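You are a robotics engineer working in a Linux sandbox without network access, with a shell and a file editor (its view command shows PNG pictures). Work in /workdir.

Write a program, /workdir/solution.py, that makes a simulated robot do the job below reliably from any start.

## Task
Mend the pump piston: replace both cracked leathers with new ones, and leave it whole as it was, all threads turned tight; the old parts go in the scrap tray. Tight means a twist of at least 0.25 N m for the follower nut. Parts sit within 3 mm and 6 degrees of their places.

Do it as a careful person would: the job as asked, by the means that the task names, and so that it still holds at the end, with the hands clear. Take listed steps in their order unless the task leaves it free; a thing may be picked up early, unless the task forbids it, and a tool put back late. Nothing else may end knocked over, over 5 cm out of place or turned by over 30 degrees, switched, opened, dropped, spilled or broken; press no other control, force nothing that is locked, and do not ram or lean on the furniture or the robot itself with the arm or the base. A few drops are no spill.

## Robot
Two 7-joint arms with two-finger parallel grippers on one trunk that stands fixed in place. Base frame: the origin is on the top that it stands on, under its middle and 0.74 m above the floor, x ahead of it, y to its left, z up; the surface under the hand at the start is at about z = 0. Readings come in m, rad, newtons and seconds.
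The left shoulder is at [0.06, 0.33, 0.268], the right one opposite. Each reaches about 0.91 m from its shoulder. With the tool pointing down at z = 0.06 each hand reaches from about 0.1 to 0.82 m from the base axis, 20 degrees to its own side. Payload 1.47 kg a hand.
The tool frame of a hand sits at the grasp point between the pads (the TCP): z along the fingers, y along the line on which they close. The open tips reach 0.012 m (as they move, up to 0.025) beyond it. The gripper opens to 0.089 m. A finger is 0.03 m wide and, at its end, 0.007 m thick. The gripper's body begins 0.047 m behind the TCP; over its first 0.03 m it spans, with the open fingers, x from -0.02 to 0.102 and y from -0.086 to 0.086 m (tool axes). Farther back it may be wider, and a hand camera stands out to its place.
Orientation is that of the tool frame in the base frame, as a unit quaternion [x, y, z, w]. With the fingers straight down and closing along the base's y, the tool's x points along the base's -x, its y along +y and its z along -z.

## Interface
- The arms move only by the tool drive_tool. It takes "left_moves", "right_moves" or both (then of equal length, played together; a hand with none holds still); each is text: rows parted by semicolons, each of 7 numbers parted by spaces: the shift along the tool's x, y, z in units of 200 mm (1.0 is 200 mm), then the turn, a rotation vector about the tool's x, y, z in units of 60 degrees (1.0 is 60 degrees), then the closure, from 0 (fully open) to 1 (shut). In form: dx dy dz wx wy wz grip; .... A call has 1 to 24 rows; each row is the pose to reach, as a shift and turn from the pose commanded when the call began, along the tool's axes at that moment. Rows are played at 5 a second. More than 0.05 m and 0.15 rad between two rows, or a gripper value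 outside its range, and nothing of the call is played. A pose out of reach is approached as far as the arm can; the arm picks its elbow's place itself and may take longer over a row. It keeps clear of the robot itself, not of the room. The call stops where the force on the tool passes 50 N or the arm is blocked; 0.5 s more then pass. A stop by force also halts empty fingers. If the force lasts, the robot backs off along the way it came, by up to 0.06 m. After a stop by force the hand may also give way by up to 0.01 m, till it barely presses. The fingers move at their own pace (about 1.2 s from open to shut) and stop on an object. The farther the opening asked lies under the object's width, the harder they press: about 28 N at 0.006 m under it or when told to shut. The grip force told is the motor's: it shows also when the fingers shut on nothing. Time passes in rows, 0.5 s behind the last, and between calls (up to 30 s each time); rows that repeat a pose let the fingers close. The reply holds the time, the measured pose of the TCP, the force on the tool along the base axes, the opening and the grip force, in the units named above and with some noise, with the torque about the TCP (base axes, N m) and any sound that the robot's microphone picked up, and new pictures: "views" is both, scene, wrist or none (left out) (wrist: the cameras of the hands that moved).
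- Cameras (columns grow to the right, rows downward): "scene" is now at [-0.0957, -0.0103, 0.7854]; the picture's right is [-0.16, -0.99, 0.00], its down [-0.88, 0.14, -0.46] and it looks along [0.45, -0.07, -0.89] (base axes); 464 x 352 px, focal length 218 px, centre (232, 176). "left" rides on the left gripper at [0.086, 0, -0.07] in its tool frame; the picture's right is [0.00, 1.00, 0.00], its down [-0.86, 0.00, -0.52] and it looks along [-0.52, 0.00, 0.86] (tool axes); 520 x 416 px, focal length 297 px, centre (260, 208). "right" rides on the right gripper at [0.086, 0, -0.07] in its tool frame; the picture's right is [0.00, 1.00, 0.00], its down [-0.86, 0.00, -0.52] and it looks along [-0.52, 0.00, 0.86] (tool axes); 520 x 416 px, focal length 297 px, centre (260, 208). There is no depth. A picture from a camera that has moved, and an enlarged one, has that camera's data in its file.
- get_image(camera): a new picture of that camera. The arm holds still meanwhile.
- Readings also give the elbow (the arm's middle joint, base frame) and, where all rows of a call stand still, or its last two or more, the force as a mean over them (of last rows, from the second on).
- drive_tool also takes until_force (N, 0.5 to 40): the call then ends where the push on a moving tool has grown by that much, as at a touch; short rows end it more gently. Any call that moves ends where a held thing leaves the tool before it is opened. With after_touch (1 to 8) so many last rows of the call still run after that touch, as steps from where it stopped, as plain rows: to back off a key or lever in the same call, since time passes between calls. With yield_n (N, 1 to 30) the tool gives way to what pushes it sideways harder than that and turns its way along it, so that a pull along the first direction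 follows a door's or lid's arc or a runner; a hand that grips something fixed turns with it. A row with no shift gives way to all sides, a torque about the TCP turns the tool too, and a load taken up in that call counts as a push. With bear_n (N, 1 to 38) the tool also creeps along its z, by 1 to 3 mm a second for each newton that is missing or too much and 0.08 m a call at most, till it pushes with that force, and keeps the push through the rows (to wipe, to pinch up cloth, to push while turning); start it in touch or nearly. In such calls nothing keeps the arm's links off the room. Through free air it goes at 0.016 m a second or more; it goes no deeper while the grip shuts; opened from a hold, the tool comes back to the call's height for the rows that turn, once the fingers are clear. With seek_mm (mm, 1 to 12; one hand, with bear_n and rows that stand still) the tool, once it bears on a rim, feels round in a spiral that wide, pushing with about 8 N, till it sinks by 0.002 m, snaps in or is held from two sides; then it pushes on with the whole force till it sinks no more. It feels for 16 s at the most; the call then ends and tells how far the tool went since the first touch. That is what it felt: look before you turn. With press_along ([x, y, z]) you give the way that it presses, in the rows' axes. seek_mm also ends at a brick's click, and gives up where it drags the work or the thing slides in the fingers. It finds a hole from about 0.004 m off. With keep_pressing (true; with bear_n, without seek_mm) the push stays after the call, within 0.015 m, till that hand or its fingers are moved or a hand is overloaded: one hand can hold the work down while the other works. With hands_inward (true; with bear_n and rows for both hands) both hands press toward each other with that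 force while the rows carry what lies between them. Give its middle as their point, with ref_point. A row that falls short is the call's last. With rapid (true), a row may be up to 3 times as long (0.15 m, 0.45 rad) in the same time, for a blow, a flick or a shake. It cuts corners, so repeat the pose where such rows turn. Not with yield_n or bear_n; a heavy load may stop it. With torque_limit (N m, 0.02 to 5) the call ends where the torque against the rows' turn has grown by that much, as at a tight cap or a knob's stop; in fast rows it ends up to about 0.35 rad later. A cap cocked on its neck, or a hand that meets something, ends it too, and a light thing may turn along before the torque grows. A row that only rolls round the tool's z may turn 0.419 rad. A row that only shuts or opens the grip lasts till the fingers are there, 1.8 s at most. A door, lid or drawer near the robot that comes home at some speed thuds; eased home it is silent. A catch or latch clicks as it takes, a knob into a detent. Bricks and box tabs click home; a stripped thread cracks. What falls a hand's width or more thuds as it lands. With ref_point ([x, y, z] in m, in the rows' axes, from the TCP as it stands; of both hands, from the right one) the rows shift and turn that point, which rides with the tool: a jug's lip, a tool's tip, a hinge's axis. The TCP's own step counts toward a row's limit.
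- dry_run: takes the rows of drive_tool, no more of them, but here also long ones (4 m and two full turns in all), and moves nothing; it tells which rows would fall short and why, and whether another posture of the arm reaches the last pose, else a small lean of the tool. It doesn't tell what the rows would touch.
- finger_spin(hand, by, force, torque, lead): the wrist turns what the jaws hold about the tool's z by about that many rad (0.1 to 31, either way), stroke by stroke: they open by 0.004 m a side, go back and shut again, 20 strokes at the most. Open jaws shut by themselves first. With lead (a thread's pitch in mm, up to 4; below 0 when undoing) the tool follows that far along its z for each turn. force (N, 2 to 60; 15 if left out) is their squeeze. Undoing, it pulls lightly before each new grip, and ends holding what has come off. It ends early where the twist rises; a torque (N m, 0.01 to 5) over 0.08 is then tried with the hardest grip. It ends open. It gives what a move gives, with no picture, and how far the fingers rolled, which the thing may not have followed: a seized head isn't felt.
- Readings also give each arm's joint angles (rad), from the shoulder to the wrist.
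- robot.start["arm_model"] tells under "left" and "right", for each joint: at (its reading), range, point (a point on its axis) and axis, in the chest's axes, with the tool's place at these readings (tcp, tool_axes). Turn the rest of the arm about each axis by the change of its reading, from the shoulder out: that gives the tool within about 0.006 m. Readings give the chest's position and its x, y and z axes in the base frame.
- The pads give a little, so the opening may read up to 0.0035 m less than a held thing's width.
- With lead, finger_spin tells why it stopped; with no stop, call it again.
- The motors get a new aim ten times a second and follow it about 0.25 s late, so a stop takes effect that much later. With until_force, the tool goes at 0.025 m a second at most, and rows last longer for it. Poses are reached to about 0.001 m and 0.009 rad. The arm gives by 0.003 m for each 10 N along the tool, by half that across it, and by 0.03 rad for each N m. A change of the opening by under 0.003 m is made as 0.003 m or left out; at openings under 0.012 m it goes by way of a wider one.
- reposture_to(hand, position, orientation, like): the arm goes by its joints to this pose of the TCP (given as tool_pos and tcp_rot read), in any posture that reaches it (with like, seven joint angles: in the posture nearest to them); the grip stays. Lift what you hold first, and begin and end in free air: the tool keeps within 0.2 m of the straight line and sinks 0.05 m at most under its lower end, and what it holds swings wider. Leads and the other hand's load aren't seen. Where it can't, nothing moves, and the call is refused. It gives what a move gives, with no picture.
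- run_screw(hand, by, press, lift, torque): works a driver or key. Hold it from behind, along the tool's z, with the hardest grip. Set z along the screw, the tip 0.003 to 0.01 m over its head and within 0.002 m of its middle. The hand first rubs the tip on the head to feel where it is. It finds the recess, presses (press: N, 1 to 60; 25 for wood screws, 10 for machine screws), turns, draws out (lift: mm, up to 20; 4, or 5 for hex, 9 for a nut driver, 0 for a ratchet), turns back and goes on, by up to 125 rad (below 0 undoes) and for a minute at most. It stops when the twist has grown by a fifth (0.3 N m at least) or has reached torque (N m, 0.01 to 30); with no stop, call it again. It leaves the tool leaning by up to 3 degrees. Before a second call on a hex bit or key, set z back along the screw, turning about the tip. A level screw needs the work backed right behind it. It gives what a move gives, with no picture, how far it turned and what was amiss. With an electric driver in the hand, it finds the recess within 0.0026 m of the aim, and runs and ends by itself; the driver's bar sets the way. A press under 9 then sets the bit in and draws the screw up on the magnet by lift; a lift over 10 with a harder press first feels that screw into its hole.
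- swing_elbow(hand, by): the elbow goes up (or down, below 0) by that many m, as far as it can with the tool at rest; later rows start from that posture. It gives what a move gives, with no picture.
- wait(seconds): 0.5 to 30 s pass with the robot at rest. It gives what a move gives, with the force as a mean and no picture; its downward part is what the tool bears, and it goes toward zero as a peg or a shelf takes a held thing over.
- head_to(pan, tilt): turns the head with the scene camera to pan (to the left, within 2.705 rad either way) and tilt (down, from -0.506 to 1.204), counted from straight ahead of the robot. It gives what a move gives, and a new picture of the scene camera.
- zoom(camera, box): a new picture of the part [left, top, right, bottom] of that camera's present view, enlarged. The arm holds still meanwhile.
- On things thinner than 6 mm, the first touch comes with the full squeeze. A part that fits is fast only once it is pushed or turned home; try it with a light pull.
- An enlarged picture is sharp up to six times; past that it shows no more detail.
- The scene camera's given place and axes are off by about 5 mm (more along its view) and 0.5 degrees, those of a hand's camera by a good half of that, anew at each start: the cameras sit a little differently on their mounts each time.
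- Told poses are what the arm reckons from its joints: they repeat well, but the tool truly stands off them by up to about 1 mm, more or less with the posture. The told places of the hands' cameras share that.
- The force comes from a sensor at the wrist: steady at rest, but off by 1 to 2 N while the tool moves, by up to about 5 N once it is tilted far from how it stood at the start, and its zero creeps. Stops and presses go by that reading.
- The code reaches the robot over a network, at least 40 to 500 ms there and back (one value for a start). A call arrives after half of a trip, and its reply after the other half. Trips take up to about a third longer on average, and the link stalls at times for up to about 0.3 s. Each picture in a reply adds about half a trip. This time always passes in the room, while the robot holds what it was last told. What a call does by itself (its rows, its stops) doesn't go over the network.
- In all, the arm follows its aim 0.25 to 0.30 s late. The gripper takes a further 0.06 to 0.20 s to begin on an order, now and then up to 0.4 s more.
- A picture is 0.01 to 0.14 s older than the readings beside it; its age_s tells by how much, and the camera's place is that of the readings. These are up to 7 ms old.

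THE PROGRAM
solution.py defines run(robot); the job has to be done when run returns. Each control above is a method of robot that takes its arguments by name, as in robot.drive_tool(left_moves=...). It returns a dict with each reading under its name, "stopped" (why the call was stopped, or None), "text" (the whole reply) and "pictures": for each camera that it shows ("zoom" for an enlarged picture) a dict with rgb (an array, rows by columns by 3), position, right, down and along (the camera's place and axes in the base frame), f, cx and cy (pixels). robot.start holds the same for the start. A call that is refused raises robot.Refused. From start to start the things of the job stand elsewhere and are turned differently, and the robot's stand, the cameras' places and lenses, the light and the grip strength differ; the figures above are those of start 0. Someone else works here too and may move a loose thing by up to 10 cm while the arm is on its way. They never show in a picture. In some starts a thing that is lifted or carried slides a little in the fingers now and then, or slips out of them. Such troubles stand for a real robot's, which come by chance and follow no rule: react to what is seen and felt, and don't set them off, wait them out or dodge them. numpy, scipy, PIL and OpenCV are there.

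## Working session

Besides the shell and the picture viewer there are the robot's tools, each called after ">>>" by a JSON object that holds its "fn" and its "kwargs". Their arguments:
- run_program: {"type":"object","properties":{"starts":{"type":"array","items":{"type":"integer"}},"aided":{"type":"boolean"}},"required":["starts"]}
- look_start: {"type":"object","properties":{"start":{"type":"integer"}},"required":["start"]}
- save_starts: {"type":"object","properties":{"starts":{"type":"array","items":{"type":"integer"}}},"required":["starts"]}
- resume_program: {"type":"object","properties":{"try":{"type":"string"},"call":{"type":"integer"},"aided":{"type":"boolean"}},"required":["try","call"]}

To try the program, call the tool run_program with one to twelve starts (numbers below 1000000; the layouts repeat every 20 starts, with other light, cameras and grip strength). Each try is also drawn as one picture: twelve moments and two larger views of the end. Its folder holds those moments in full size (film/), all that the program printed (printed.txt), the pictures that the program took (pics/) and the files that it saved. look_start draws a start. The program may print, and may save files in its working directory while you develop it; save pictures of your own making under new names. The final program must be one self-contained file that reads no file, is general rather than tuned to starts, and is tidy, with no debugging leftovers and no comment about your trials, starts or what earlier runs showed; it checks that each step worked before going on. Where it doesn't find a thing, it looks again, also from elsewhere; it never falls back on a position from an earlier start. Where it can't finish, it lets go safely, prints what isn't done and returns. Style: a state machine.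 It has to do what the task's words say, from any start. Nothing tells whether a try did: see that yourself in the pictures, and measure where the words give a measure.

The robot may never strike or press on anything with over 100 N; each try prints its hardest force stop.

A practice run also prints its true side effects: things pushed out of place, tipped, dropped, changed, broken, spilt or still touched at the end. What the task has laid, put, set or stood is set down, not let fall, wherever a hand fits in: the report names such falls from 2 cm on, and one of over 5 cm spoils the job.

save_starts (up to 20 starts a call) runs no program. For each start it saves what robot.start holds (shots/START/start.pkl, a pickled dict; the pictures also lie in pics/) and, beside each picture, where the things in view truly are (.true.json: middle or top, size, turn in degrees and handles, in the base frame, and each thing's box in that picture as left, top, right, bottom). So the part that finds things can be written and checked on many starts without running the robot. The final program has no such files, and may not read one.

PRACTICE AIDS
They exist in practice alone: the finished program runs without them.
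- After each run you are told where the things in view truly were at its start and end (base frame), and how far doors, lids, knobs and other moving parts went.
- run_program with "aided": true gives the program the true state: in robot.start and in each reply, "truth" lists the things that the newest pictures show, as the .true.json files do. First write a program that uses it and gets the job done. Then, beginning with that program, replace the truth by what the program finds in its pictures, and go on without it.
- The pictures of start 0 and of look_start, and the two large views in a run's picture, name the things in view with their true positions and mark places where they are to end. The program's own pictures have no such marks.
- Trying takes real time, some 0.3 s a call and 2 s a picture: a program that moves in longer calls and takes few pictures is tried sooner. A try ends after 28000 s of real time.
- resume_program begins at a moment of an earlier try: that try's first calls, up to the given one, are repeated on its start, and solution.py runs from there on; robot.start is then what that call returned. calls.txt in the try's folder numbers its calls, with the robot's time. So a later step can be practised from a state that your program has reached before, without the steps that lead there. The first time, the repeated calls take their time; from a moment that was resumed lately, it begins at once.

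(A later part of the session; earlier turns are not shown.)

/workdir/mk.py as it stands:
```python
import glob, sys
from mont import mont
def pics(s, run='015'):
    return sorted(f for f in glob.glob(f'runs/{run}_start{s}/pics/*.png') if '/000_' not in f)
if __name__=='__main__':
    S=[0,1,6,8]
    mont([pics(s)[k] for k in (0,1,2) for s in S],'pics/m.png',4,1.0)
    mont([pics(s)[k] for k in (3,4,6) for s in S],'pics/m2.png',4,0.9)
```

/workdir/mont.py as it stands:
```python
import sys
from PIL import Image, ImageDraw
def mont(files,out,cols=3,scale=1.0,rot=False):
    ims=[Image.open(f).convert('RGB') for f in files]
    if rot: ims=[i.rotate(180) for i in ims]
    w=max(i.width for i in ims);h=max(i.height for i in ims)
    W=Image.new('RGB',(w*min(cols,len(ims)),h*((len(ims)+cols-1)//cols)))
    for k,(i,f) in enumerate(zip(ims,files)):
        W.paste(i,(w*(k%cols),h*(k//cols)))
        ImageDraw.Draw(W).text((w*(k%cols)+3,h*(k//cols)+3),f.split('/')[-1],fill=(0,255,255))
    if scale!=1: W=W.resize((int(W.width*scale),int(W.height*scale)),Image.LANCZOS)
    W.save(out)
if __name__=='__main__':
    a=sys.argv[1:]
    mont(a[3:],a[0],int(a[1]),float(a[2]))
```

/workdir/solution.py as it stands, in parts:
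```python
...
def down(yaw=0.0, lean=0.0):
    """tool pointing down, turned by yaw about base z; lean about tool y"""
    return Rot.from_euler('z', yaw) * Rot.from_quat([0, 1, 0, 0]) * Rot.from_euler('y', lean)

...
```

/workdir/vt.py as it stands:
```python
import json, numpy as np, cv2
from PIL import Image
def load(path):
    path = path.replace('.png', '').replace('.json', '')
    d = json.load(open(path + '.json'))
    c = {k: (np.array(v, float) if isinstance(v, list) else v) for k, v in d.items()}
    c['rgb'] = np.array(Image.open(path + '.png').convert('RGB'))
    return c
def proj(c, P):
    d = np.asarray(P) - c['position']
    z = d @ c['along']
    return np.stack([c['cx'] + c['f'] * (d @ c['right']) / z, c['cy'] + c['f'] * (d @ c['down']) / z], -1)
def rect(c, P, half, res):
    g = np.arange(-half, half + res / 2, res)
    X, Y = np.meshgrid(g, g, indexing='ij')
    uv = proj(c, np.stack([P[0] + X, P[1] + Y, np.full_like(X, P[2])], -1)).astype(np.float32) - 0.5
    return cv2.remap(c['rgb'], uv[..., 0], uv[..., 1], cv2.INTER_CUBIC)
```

View /workdir/pics/m.png

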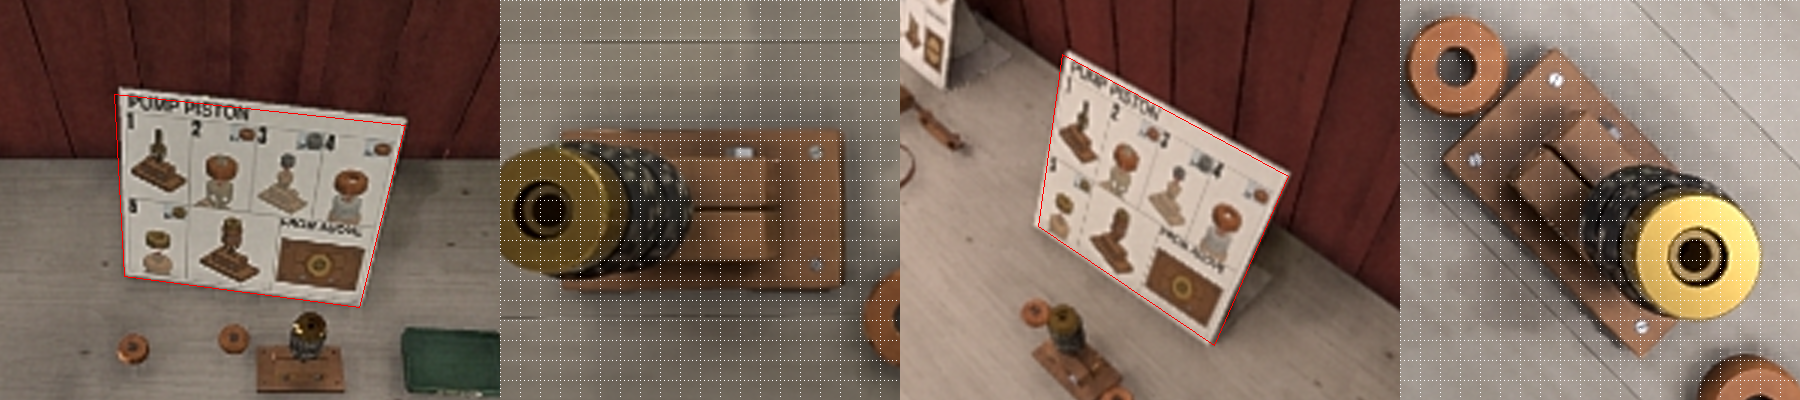

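View /workdir/pics/m2.png

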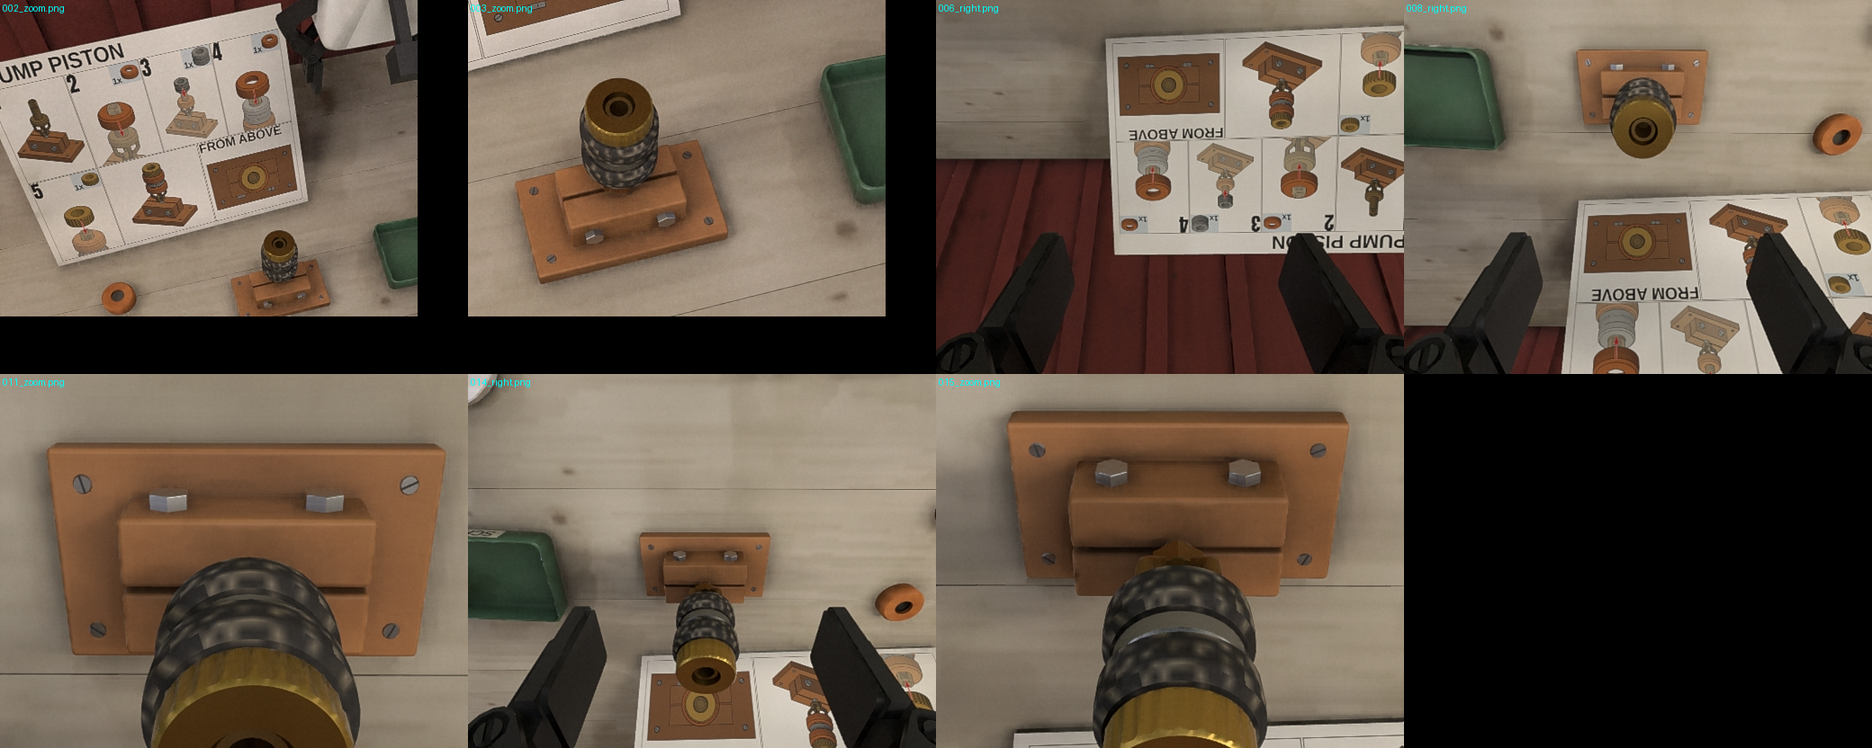

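```bash
cd /workdir && cat > t2.py <<'E'
import json, numpy as np, cv2, glob
from vt import *
from mk import pics
def logc(rgb):
    l=np.log(rgb.astype(np.float32)+12)
    return np.stack([l.mean(-1), l[...,0]-l[...,1], l[...,1]-l[...,2]],-1)
def samp(c,img,P):
    uv=proj(c,P); H,W=img.shape[:2]
    ok=(uv[:,0]>1)&(uv[:,0]<W-1)&(uv[:,1]>1)&(uv[:,1]<H-1)
    return img[uv[ok,1].astype(int),uv[ok,0].astype(int)]
a=np.linspace(0,2*np.pi,40)
np.set_printoptions(precision=2,suppress=True,linewidth=200)
for s in range(12):
    T=json.load(open(f'shots/{s}/pics/000_scene.true.json'))['things']
    T=json.load(open(f'runs/015_start{s}/truth.json'))
    for k in (0,3):
        c=load(pics(s)[k]); L=logc(c['rgb'])
        N=[t for t in T if t['name']=='follower nut'][0]['centre']
        X,Y=np.meshgrid(np.linspace(-.2,.1,30),np.linspace(-.25,.25,30))
        tab=np.median(samp(c,L,np.stack([N[0]+X.ravel(),N[1]+Y.ravel(),0*X.ravel()],-1)),0)
        o=[f'{s:2d} {k} tab {tab}']
        for nm,z,r in (('new leather',.016,.016),('follower nut',.151,.015),('scrap tray',.004,.03)):
            t=[t for t in T if t['name']==nm][0]; p=t.get('centre') or t['top']
            v=samp(c,L,np.stack([p[0]+r*np.cos(a),p[1]+r*np.sin(a),z+0*a],-1))
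            o.append(f'{nm[-4:]} {np.median(v,0)-tab if len(v) else None}')
        print(' '.join(o))
E
python3 t2.py
```

```text
 0 0 tab [4.87 0.08 0.08] ther [-0.32  0.28  0.21]  nut [-0.56  0.13  0.11] tray [-0.75 -0.3   0.11]
 0 3 tab [4.95 0.08 0.08] ther [-0.38  0.38  0.33]  nut [-0.39  0.15  0.53] tray [-1.03 -0.09  0.04]
 1 0 tab [4.86 0.08 0.09] ther [-0.39  0.32  0.24]  nut [-0.97  0.23  0.44] tray [-0.67 -0.31  0.11]
 1 3 tab [4.92 0.06 0.09] ther [-0.4   0.37  0.34]  nut [-0.3   0.16  0.52] tray [-0.62 -0.28  0.09]
 2 0 tab [5.01 0.1  0.13] ther [-0.33  0.35  0.31]  nut [-1.    0.25  0.51] tray [-0.66 -0.31  0.11]
 2 3 tab [4.9  0.08 0.13] ther [-0.17  0.33  0.26]  nut [-0.35  0.16  0.55] tray [-0.67 -0.29  0.09]
 3 0 tab [4.87 0.16 0.15] ther [-0.34  0.35  0.3 ]  nut [-0.86  0.17  0.5 ] tray [-0.77 -0.31  0.11]
 3 3 tab [4.95 0.08 0.11] ther [-0.32  0.38  0.33]  nut [-0.56  0.17  0.55] tray [-1.22 -0.01 -0.02]
 4 0 tab [5.07 0.08 0.14] ther [-0.28  0.33  0.25]  nut [-0.98  0.21  0.53] tray [-0.68 -0.31  0.1 ]
 4 3 tab [5.04 0.1  0.16] ther [-0.17  0.32  0.25]  nut [-0.37  0.16  0.54] tray [-0.63 -0.29  0.09]
 5 0 tab [4.77 0.13 0.18] ther [-0.33  0.34  0.27]  nut [-1.15  0.24  0.49] tray [-0.64 -0.32  0.1 ]
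 5 3 tab [4.91 0.1  0.14] ther [-0.23  0.34  0.24]  nut [-0.51  0.15  0.52] tray [-0.6  -0.29  0.09]
 6 0 tab [4.98 0.12 0.11] ther [-0.38  0.31  0.23]  nut [-0.68  0.18  0.42] tray [-0.5  -0.25  0.07]
 6 3 tab [5.05 0.05 0.05] ther [-0.14  0.32  0.23]  nut None tray [-0.22 -0.19  0.01]
 7 0 tab [4.97 0.07 0.12] ther [-0.43  0.31  0.27]  nut [-1.01  0.26  0.46] tray [-0.67 -0.31  0.11]
 7 3 tab [4.96 0.04 0.1 ] ther [-0.35  0.39  0.35]  nut [-0.36  0.16  0.55] tray [-0.61 -0.29  0.1 ]
 8 0 tab [4.96 0.1  0.14] ther [-0.34  0.3   0.26]  nut [-0.81  0.19  0.39] tray [-0.59 -0.31  0.1 ]
 8 3 tab [4.89 0.11 0.11] ther [-0.27  0.38  0.32]  nut [0.15 0.13 0.54] tray [-0.49 -0.27  0.08]
 9 0 tab [4.94 0.04 0.11] ther [-0.39  0.34  0.27]  nut [-0.83  0.21  0.49] tray [-0.6  -0.31  0.1 ]
 9 3 tab [ 4.98 -0.01  0.08] ther [-0.31  0.38  0.3 ]  nut [0.11 0.13 0.52] tray [-0.47 -0.28  0.08]
10 0 tab [4.94 0.07 0.11] ther [-0.39  0.32  0.22]  nut [-0.77  0.19  0.38] tray [-0.56 -0.3   0.1 ]
10 3 tab [4.79 0.02 0.09] ther None  nut [0.21 0.13 0.52] tray [-0.46 -0.27  0.08]
11 0 tab [4.9  0.07 0.1 ] ther [-0.39  0.37  0.34]  nut [-0.88  0.22  0.45] tray [-0.57 -0.32  0.1 ]
11 3 tab [ 5.18 -0.05  0.05] ther [-0.29  0.38  0.36]  nut [0.15 0.13 0.54] tray [-0.52 -0.28  0.08]
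```

```bash
mkdir -p /workdir/src && cd /workdir && cat > src/a_head.py <<'E'
"""Mend the pump piston.

The follower nut comes off, the two cracked leathers go to the scrap tray, the stack is
built up again (leather, spacer, leather, nut) and the nut is turned tight.
Lengths are in m and angles in rad, in the base frame unless said otherwise.
"""
import itertools
from dataclasses import dataclass, field

import cv2
import numpy as np
from scipy.ndimage import map_coordinates
from scipy.optimize import least_squares
from scipy.spatial.transform import Rotation

UP = np.array([0.0, 0.0, 1.0])
MM = 0.001


# ------------------------------------------------------------------ the things of the job

@dataclass(frozen=True)
class Shape:
    """A ring, told by its rims as (radius, depth under the top face), from the top down."""
    outer: tuple
    inner: tuple

    @property
    def radius(self):
        return max(radius for radius, _ in self.outer)

    @property
    def height(self):
        return self.outer[-1][1]


def shape_in_mm(outer, inner):
    return Shape(*(tuple((r * MM, d * MM) for r, d in rims) for rims in (outer, inner)))


LEATHER = shape_in_mm([(22.7, 0), (25.4, 16)], [(10.3, 0), (10.3, 4)])
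SPACER = shape_in_mm([(19.9, 0), (21.5, 1.6), (21.0, 27)], [(10.4, 0), (10.4, 27)])
NUT = shape_in_mm([(20.1, 0), (20.8, 16)], [(10.25, 0), (10.25, 16)])
NUT_ON_STUD = shape_in_mm([(20.1, 0)], [(10.25, 0), (8.4, 4), (6.0, 4)])
STUD = shape_in_mm([(8.4, 0), (9.9, 1.5)], [(6.0, 0)])
E
cat > src/b_vision.py <<'E'


# ------------------------------------------------------------------ seeing

class View:
    """A picture and its camera. Colours are log brightness, log red/green and log green/blue."""

    def __init__(self, picture, position=None, axes=None):
        self.logs = np.log(np.asarray(picture['rgb'], np.float32)[..., :3] + 12)
        red, green, blue = np.moveaxis(self.logs, 2, 0)
        self.colour = np.dstack([self.logs.mean(2), red - green, green - blue])
        self.position = np.array(picture['position'] if position is None else position, float)
        told = np.array([picture['right'], picture['down'], picture['along']], float)
        self.axes = told if axes is None else axes
        self.f = picture['f']
        self.middle = np.array([picture['cx'], picture['cy']]) - 0.5
        self.size = np.array(self.logs.shape[1::-1])

    def project(self, points):
        local = (np.asarray(points) - self.position) @ self.axes.T
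        return self.middle + self.f * local[..., :2] / np.maximum(local[..., 2:], 0.01)

    def shows(self, points):
        pixels = self.project(points)
        return np.all((pixels >= 0) & (pixels <= self.size - 1), axis=-1)

    def scale_at(self, point):
        """Pixels to the metre at that point."""
        return self.f / max((point - self.position) @ self.axes[2], 0.03)

    def sample(self, image, points):
        """The image's values at these points; zero where the picture does not reach."""
        column, row = np.moveaxis(np.rint(self.project(points)).astype(int), -1, 0)
        inside = (column >= 0) & (column < self.size[0]) & (row >= 0) & (row < self.size[1])
        values = image[row * inside, column * inside]
        return values * (inside if image.ndim == 2 else inside[..., None])

    def flatten(self, image, xs, ys, z):
        """The image as it lies on the level plane at height z, x along the rows."""
        grid = np.stack(np.broadcast_arrays(xs[:, None], ys[None, :], z), -1)
        pixels = self.project(grid).astype(np.float32)
        flat = cv2.remap(image, pixels[..., 0], pixels[..., 1], cv2.INTER_LINEAR,
                         borderMode=cv2.BORDER_REPLICATE)
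        return flat, self.shows(grid)

    def balance(self, around):
        """Count colours from that of the table top round this place."""
        steps = np.linspace(-0.2, 0.2, 41)
        flat, shown = self.flatten(self.colour, around[0] + steps, around[1] + steps, 0.0)
        pool = flat[shown] if shown.sum() > 50 else self.colour.reshape(-1, 3)
        plain = (pool[:, 0] > np.percentile(pool[:, 0], 90) - 0.7) & (np.abs(pool[:, 1] - 0.08) < 0.2)
        self.table = np.median(pool[plain] if plain.any() else pool, axis=0)
        self.colour = self.colour - self.table
        return self


def ramp(value, zero, one):
    return np.clip((value - zero) / (one - zero), 0, 1)


def orange(colour):
    return ramp(colour[..., 1], 0.12, 0.24) * ramp(colour[..., 2], 0.05, 0.15) \
        * ramp(colour[..., 2] - colour[..., 1], 0.22, 0.10)


def brass(colour):
    return ramp(colour[..., 2], 0.15, 0.30) * ramp(colour[..., 2] - colour[..., 1], 0.0, 0.15)


def grey(colour):
    return ramp(colour[..., 1], 0.16, 0.08) * ramp(colour[..., 1], -0.22, -0.14) * ramp(colour[..., 2], 0.12, 0.02)


def dark(colour):
    return ramp(colour[..., 0], -0.3, -0.6) * grey(colour)


def green(colour):
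    return ramp(colour[..., 1], -0.08, -0.17)


def white(colour):
    return ramp(colour[..., 0], 0.05, 0.3) * ramp(np.abs(colour[..., 1]), 0.25, 0.15)


def edge_field(image, blur):
    """Strength and way of the edges, as the cosine and sine of twice the gradient's angle."""
    smooth = cv2.GaussianBlur(image, (0, 0), blur)
    along_x, along_y = (cv2.Sobel(smooth, cv2.CV_32F, *order) for order in ((1, 0), (0, 1)))
    xx, yy, xy = (along_x ** 2).sum(2), (along_y ** 2).sum(2), (along_x * along_y).sum(2)
    power = xx + yy
    return np.dstack([xx - yy, 2 * xy]) / (power + 6 * np.median(power) + 1e-4)[..., None]


def visible_rims(shape, eye):
    """Points of a ring's rims that are seen from eye, and points a little farther round."""
    points, onward = [], []
    for rims, side in ((shape.outer, 1), (shape.inner, -1)):
        for radius, depth in rims:
            angle = np.linspace(0, 2 * np.pi, int(24 + 2000 * radius), endpoint=False)
            ring, beside = (np.stack(np.broadcast_arrays(radius * np.cos(a), radius * np.sin(a), -depth), -1)
                            for a in (angle, angle + 0.01))
            seen = np.ones(len(ring), bool)
            for other, level in rims:
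                if level < depth:
                    crossing = ring + (eye - ring) * (depth - level) / (eye[2] + depth)
                    seen &= side * (np.hypot(crossing[:, 0], crossing[:, 1]) - other) > 0.6 * MM
            points.append(ring[seen])
            onward.append(beside[seen])
    return np.concatenate(points), np.concatenate(onward)


def unit(vector):
    return vector / np.maximum(np.linalg.norm(vector, axis=-1, keepdims=True), 1e-12)


def tilt_onto(start, end):
    """The least turn that takes one direction to another."""
    hinge = np.cross(start, end)
    if np.linalg.norm(hinge) < 1e-9:
        hinge = np.cross(start, [0.6, 0.8, 0.0])
    return Rotation.from_rotvec(unit(hinge) * np.arccos(np.clip(np.dot(start, end), -1, 1)))


@dataclass
class Fit:
    top: np.ndarray
    axis: np.ndarray
    support: float
    colour: np.ndarray


def fit_ring(view, shape, top, axis, freedoms):
    """Fit a ring's rims to a picture.

    top is the middle of its top face and axis stands out of that face. Each freedom is
    (shift, turn, reach, step): a way in which the ring may lie off, and how far to search.
    """
    frame = tilt_onto(UP, axis)
    shifts, turns = (np.array([freedom[k] for freedom in freedoms], float) for k in (0, 1))
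    scale = view.scale_at(top)

    def pose(amounts):
        return top + amounts @ shifts, Rotation.from_rotvec(amounts @ turns) * frame

    def rims_at(amounts):
        origin, turn = pose(amounts)
        return visible_rims(shape, turn.inv().apply(view.position - origin))

    def pixels(amounts, points):
        origin, turn = pose(amounts)
        return view.project(origin[..., None, :] + points @ np.swapaxes(turn.as_matrix(), -1, -2))

    def across(amounts, rims):
        spots = pixels(amounts, rims[0])
        return spots, unit(pixels(amounts, rims[1]) - spots)[..., ::-1] * [1, -1]

    def agreement(edges, amounts, rims):
        spots, normal = across(amounts, rims)
        column, row = np.moveaxis(np.clip(np.rint(spots), 0, view.size - 1).astype(int), -1, 0)
        found = edges[row, column]
        return found[..., 0] * (normal[..., 0] ** 2 - normal[..., 1] ** 2) \
            + found[..., 1] * 2 * normal[..., 0] * normal[..., 1]

    coarse = edge_field(view.logs, max(0.8, 0.45 * MM * scale))
    grid = np.array(list(itertools.product(*(np.arange(-round(reach / step), round(reach / step) + 1) * step
                                             for _, _, reach, step in freedoms))))
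    rims = rims_at(np.zeros(len(freedoms)))
    scores = np.concatenate([agreement(coarse, batch, rims).mean(-1)
                             for batch in np.array_split(grid, 1 + len(grid) // 1500)])
    amounts = grid[np.argmax(scores)]

    blur = max(0.7, 0.14 * MM * scale)
    smooth = np.moveaxis(cv2.GaussianBlur(view.logs, (0, 0), blur), 2, 0)
    steps = np.array([freedom[3] for freedom in freedoms])
    for window in np.maximum(np.array([1.2, 0.8, 0.5, 0.35]) * MM * scale, 1.5):
        rims = rims_at(amounts)
        spots, normal = across(amounts, rims)
        offsets = np.linspace(-window, window, 25)
        line = spots[:, None] + offsets[None, :, None] * normal[:, None]
        rise = sum((map_coordinates(channel, (line + 0.7 * normal[:, None]).T[::-1], order=1, mode='nearest')
                    - map_coordinates(channel, (line - 0.7 * normal[:, None]).T[::-1], order=1, mode='nearest')) ** 2
                   for channel in smooth).T ** 0.5
        peak = np.argmax(rise, axis=1)
        strength = rise.max(1)
        weight = np.sqrt(strength / (strength + 0.05)) * (peak > 0) * (peak < len(offsets) - 1)
        edge = spots + offsets[peak, None] * normal
        before = amounts

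        def misfit(change):
            gaps = ((pixels(before + change * steps, rims[0]) - edge) * normal).sum(1)
            return np.concatenate([weight * gaps / (0.25 * window), 0.3 * change])

        amounts = before + steps * least_squares(misfit, np.zeros(len(steps)), loss='cauchy', diff_step=None).x

    origin, turn = pose(amounts)
    support = agreement(edge_field(view.logs, 1.3 * blur), amounts, rims_at(amounts)).mean()
    angle = np.linspace(0, 2 * np.pi, 60)
    middle = (shape.outer[0][0] + shape.inner[0][0]) / 2
    face = origin + turn.apply(np.stack([middle * np.cos(angle), middle * np.sin(angle), 0 * angle], -1))
    return Fit(origin, turn.apply(UP), float(support), view.sample(view.colour, face))


def shift(way, reach, step=MM):
    return way, (0, 0, 0), reach, step


def tilt(hinge, reach, step=0.06):
    return (0, 0, 0), hinge, reach, step


def sliding(reach):
    return [shift((1, 0, 0), reach), shift((0, 1, 0), reach)]
E
cat > build.py <<'E'
import sys, glob
parts=sorted(glob.glob('src/[a-y]_*.py'))
txt=''.join(open(p).read() for p in parts)
open('main.py','w').write(txt)
extra=''.join('\n\n'+open(p).read() for p in sys.argv[1:])
open('solution.py','w').write(txt+extra)
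E
cat > dv.py <<'E'
import json, glob, numpy as np, cv2
from PIL import Image
from vt import load
import main as M
np.set_printoptions(precision=4,suppress=True,linewidth=200)
def draw(c, v, shape, f, col=(0,255,255)):
    im=c['rgb'].copy() if isinstance(c,dict) else c
    fr=M.tilt_onto(M.UP,f.axis)
    p,_=M.visible_rims(shape, fr.inv().apply(v.position-f.top))
    for u in v.project(f.top+fr.apply(p)):
        cv2.circle(im,tuple((u*8).round().astype(int)),6,col,-1,cv2.LINE_AA,3)
    return im
def sheet(ims,cols,path='pics/m.png',scale=1.0):
    h=max(i.shape[0] for i in ims); w=max(i.shape[1] for i in ims)
    W=np.zeros((h*((len(ims)+cols-1)//cols),w*min(cols,len(ims)),3),np.uint8)
    for k,i in enumerate(ims): W[h*(k//cols):h*(k//cols)+i.shape[0],w*(k%cols):w*(k%cols)+i.shape[1]]=i
    if scale!=1: W=cv2.resize(W,None,fx=scale,fy=scale,interpolation=cv2.INTER_AREA)
    Image.fromarray(W).save(path)
def label(im,t):
    cv2.putText(im,t,(4,16),cv2.FONT_HERSHEY_SIMPLEX,0.5,(0,0,0),3); cv2.putText(im,t,(4,16),cv2.FONT_HERSHEY_SIMPLEX,0.5,(255,255,0),1); return im
E
cp solution.py explore_old.py; python3 build.py; grep -v "^ *$" runs/009_start2/printed.txt | cut -c1-170 | head -50
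```

```text
       new leather [0.21, 0.155, 0.008] -79.0 0 [0.0, 0.016]
       new leather [0.334, 0.134, 0.008] 43.0 0 [0.0, 0.016]
at new leather t=266.1 [0.2104 0.1552 0.0264] [-179.7    0.5  180. ] gap 0.0699 F [ 0.3 -0.2 -0.3] T [0.04 0.05 0.  ] gf 0.1 q [ 1.855  0.532 -0.595  2.073  0.466  0.668 
shut t=268.2 [0.2101 0.1551 0.0262] [-179.8    0.5  180. ] gap 0.0502 F [ 0.3 -0.4 -0.3] T [ 0.06  0.04 -0.01] gf 27.1 q [ 1.855  0.532 -0.595  2.073  0.468  0.667 -2.189
hover t=273.6 [ 0.2804 -0.11    0.1816] [-1.798e+02  1.000e-01  1.799e+02] gap 0.0502 F [-0.1 -0.2 -0.1] T [0.04 0.01 0.  ] gf 27.4 q [ 1.656 -0.714 -0.794  2.616 -0.545 
       new leather [0.28, -0.11, 0.164] -79.0 0 [0.156, 0.172]
       new leather [0.334, 0.134, 0.008] 43.0 0 [0.0, 0.016]
off t=275.9 [ 0.2813 -0.11    0.1802] [-179.8    0.2  179.9] gap 0.0502 F [ 0.   0.  -0.3] T [-0.01  0.02  0.  ] gf 27.4 q [ 1.656 -0.71  -0.799  2.616 -0.546  1.129 -1.8
   down 0.001, bottom 0.1337 t=278.7 [ 0.2805 -0.1096  0.1596] [-179.8    0.2  179.9] gap 0.0502 F [ 0.   0.  -0.4] T [0.01 0.02 0.  ] gf 27.3 q [ 1.658 -0.674 -0.834  2.
       new leather [0.281, -0.11, 0.142] -79.0 0 [0.134, 0.15]
       new leather [0.334, 0.134, 0.008] 43.0 0 [0.0, 0.016]
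off t=282.0 [ 0.2816 -0.11    0.1804] [-179.8    0.2  179.9] gap 0.0502 F [ 0.1  0.  -0.1] T [ 0.02  0.01 -0.01] gf 26.8 q [ 1.648 -0.703 -0.792  2.618 -0.539  1.124 -1.8
   down 0.002, bottom 0.1344 t=284.6 [ 0.2813 -0.1099  0.1603] [-1.799e+02  1.000e-01  1.799e+02] gap 0.0502 F [-0.1 -0.4  0.4] T [ 0.02  0.06 -0.01] gf 27.2 q [ 1.649 -0
       new leather [0.281, -0.11, 0.142] -79.0 0 [0.134, 0.151]
       new leather [0.334, 0.134, 0.008] 43.0 0 [0.0, 0.016]
off t=287.9 [ 0.2829 -0.1095  0.1806] [-179.8    0.2  179.9] gap 0.0502 F [ 0.   0.  -0.3] T [ 0.    0.01 -0.01] gf 27.2 q [ 1.642 -0.695 -0.789  2.613 -0.532  1.121 -1.9
   down 0.003, bottom 0.1354 t=290.5 [ 0.2833 -0.1095  0.1613] [-1.798e+02  1.000e-01  1.799e+02] gap 0.0502 F [ 0.  -0.3  0.6] T [0.04 0.05 0.  ] gf 27.5 q [ 1.642 -0.66
       new leather [0.283, -0.109, 0.143] -79.0 0 [0.135, 0.152]
       new leather [0.334, 0.134, 0.008] 43.0 0 [0.0, 0.016]
off t=293.6 [ 0.2802 -0.1105  0.1807] [-179.9    0.2  179.9] gap 0.0502 F [ 0.2 -0.1 -0.3] T [ 0.03  0.04 -0.01] gf 27.1 q [ 1.628 -0.698 -0.773  2.621 -0.527  1.121 -1.9
   down 0.000, bottom 0.0880 t=299.4 [ 0.2795 -0.1095  0.1139] [-179.9    0.2  179.9] gap 0.0502 F [ 0.1 -0.3  0.3] T [ 0.   -0.03  0.  ] gf 27.0 q [ 1.667 -0.553 -0.916 
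       new leather [0.279, -0.11, 0.096] -79.0 0 [0.088, 0.104]
       new leather [0.334, 0.134, 0.008] 43.0 0 [0.0, 0.016]
       new leather [0.279, -0.11, 0.096] -79.0 0 [0.088, 0.104]
       new leather [0.334, 0.134, 0.008] 43.0 0 [0.0, 0.016]
       spacer ring [0.359, -0.03, 0.014] -90.0 0 [0.0, 0.027]
at spacer ring t=310.5 [ 0.359  -0.0298  0.0338] [ 179.7    0.  -180. ] gap 0.0703 F [ 0.4 -0.5 -0.1] T [ 0.07  0.06 -0.01] gf 0.1 q [ 1.759  0.379 -0.934  2.393  0.562  
shut t=312.8 [ 0.3587 -0.03    0.0339] [ 179.7    0.  -180. ] gap 0.0429 F [-0.1 -0.7  0. ] T [ 0.1   0.01 -0.01] gf 27.0 q [ 1.761  0.379 -0.934  2.393  0.562  0.592 -2.
hover t=317.4 [ 0.2795 -0.1098  0.1884] [ 1.797e+02 -1.000e-01  1.799e+02] gap 0.0429 F [ 0.4 -0.2 -2.3] T [0.04 0.07 0.  ] gf 27.7 q [ 1.651 -0.721 -0.778  2.604 -0.531 
       spacer ring [0.28, -0.11, 0.168] -90.0 0 [0.155, 0.182]
off t=319.9 [ 0.2808 -0.1102  0.1892] [ 1.797e+02 -1.000e-01  1.800e+02] gap 0.0429 F [ 0.4 -0.4 -2.2] T [ 0.06  0.06 -0.01] gf 27.8 q [ 1.649 -0.719 -0.778  2.601 -0.531
   down 0.001, bottom 0.1352 t=322.6 [ 0.2805 -0.11    0.1693] [ 1.797e+02 -1.000e-01  1.800e+02] gap 0.0429 F [-0.3 -0.1 -2.3] T [ 0.03  0.05 -0.02] gf 27.7 q [ 1.649 -0
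       spacer ring [0.281, -0.11, 0.149] -90.0 0 [0.135, 0.163]
off t=325.7 [ 0.2828 -0.1095  0.1888] [ 1.797e+02 -1.000e-01  1.800e+02] gap 0.0429 F [ 0.   0.1 -2.2] T [ 0.   -0.01  0.  ] gf 27.6 q [ 1.644 -0.709 -0.778  2.597 -0.524
   down 0.002, bottom 0.1469 t=327.6 [ 0.2828 -0.1099  0.181 ] [ 179.7    0.  -180. ] gap 0.0429 F [ 0.1 -0.1 -2.3] T [0.02 0.02 0.  ] gf 27.5 q [ 1.641 -0.696 -0.791  2.
       spacer ring [0.283, -0.11, 0.161] -90.0 3 [0.146, 0.175]
off t=330.5 [ 0.2828 -0.1093  0.1893] [ 1.797e+02 -1.000e-01  1.800e+02] gap 0.0429 F [ 0.2 -0.3 -2.3] T [0.04 0.04 0.01] gf 27.5 q [ 1.641 -0.705 -0.775  2.595 -0.518  1
   down 0.003, bottom 0.1465 t=332.4 [ 0.2836 -0.1093  0.1806] [ 1.797e+02 -1.000e-01  1.799e+02] gap 0.0429 F [ 0.3 -0.2 -2.2] T [0.03 0.04 0.  ] gf 27.6 q [ 1.637 -0.68
       spacer ring [0.284, -0.109, 0.161] -90.0 4 [0.145, 0.176]
off t=335.3 [ 0.2801 -0.1098  0.189 ] [ 1.797e+02 -1.000e-01  1.800e+02] gap 0.0429 F [ 0.  -0.5 -2.6] T [ 0.08  0.   -0.01] gf 27.4 q [ 1.632 -0.707 -0.764  2.602 -0.515
   down 0.000, bottom 0.1182 t=339.0 [ 0.2799 -0.11    0.1523] [ 179.7    0.  -180. ] gap 0.0429 F [ 0.1 -0.2 -2.4] T [ 0.04  0.02 -0.01] gf 27.2 q [ 1.63  -0.646 -0.824 
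       spacer ring [0.28, -0.11, 0.132] -90.0 3 [0.117, 0.147]
       spacer ring [0.28, -0.11, 0.118] -90.0 0 [0.104, 0.131]
       new leather [0.28, -0.11, 0.096] -79.0 0 [0.088, 0.104]
       new leather [0.334, 0.134, 0.008] 43.0 0 [0.0, 0.016]
at new leather t=351.1 [0.3334 0.1342 0.0253] [-179.8   -0.   179.9] gap 0.0695 F [ 0.1 -0.2 -0.1] T [ 0.03  0.02 -0.01] gf 0.1 q [ 1.674  0.663 -0.689  1.927  0.597  0.7
shut t=353.3 [0.3333 0.1342 0.0256] [-179.8   -0.   179.9] gap 0.0509 F [0.1 0.1 0.2] T [-0.01  0.01 -0.01] gf 27.0 q [ 1.674  0.661 -0.689  1.927  0.597  0.77  -2.496] N
hover t=358.8 [ 0.2803 -0.1105  0.1813] [-1.798e+02 -1.000e-01  1.799e+02] gap 0.0509 F [ 0.  -0.3  0. ] T [0.05 0.   0.  ] gf 27.2 q [ 1.658 -0.716 -0.798  2.616 -0.543 
       new leather [0.28, -0.11, 0.096] -79.0 0 [0.088, 0.104]
       new leather [0.281, -0.111, 0.164] 43.0 0 [0.156, 0.172]
```

```bash
cd /workdir && cat > t3.py <<'E'
from dv import *
import time
R='runs/009_start2/pics/'
cases=[('111',M.STUD,(.28,-.11,.147),0),('117',M.LEATHER,(.21,.155,.016),0),('124',M.LEATHER,(.28,-.11,.172),1),('148',M.SPACER,(.359,-.03,.027),0),
('156',M.SPACER,(.28,-.11,.182),1),('180',M.LEATHER,(.334,.134,.016),0),('187',M.LEATHER,(.281,-.111,.172),1),('198',M.NUT,(.37,-.22,.016),0),('205',M.NUT,(.28,-.11,.172),1),('230',M.NUT_ON_STUD,(.28,-.11,.151),2)]
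ims=[]
for n,sh,p,held in cases:
    c=load(R+n+'_zoom'); v=M.View(c); p=np.array(p)
    y=v.axes[0].copy(); y[2]=0; y/=np.linalg.norm(y); x=np.cross(y,M.UP)
    fr=[M.sliding(0.012)+[M.shift(M.UP,0.004,0.002)],[M.shift(x,.012),M.shift(y,.004),M.shift(M.UP,.008,.0015),M.tilt(y,0.3)],M.sliding(0.012)+[M.shift(M.UP,0.004,0.002)]][held]
    t=time.time(); f=M.fit_ring(v,sh,p+[.003,-.001,0],M.UP,fr)
    print(n,(f.top-p)*1000,np.degrees(f.axis[:2]),'sup %.2f'%f.support,'%.2fs'%(time.time()-t))
    ims.append(label(draw(c,v,sh,f),n))
sheet(ims,4,scale=0.95)
E
python3 t3.py
```

```text
111 [-2.1045  3.3102 -0.2847] [0. 0.] sup 0.88 0.07s
117 [-3.0633  3.4581  0.9121] [0. 0.] sup 0.80 0.10s
124 [-2.7777  3.5271  0.4575] [ 0.1682 -0.0002] sup 0.79 0.57s
148 [-3.0625  3.1713  1.1816] [0. 0.] sup 0.67 0.11s
156 [-2.53    3.1342 -0.0713] [0.2232 0.0016] sup 0.62 0.63s
180 [-2.5475  3.3608  0.5784] [0. 0.] sup 0.88 0.09s
187 [-3.0915  3.7883  0.9176] [ 0.0422 -0.0001] sup 0.82 0.60s
198 [-3.2789  3.3579  0.7231] [0. 0.] sup 0.95 0.09s
205 [-3.5283  3.268   0.0333] [-0.084   0.0001] sup 0.82 0.52s
230 [ 2.8675 -1.7577  1.0122] [0. 0.] sup 0.99 0.09s
```

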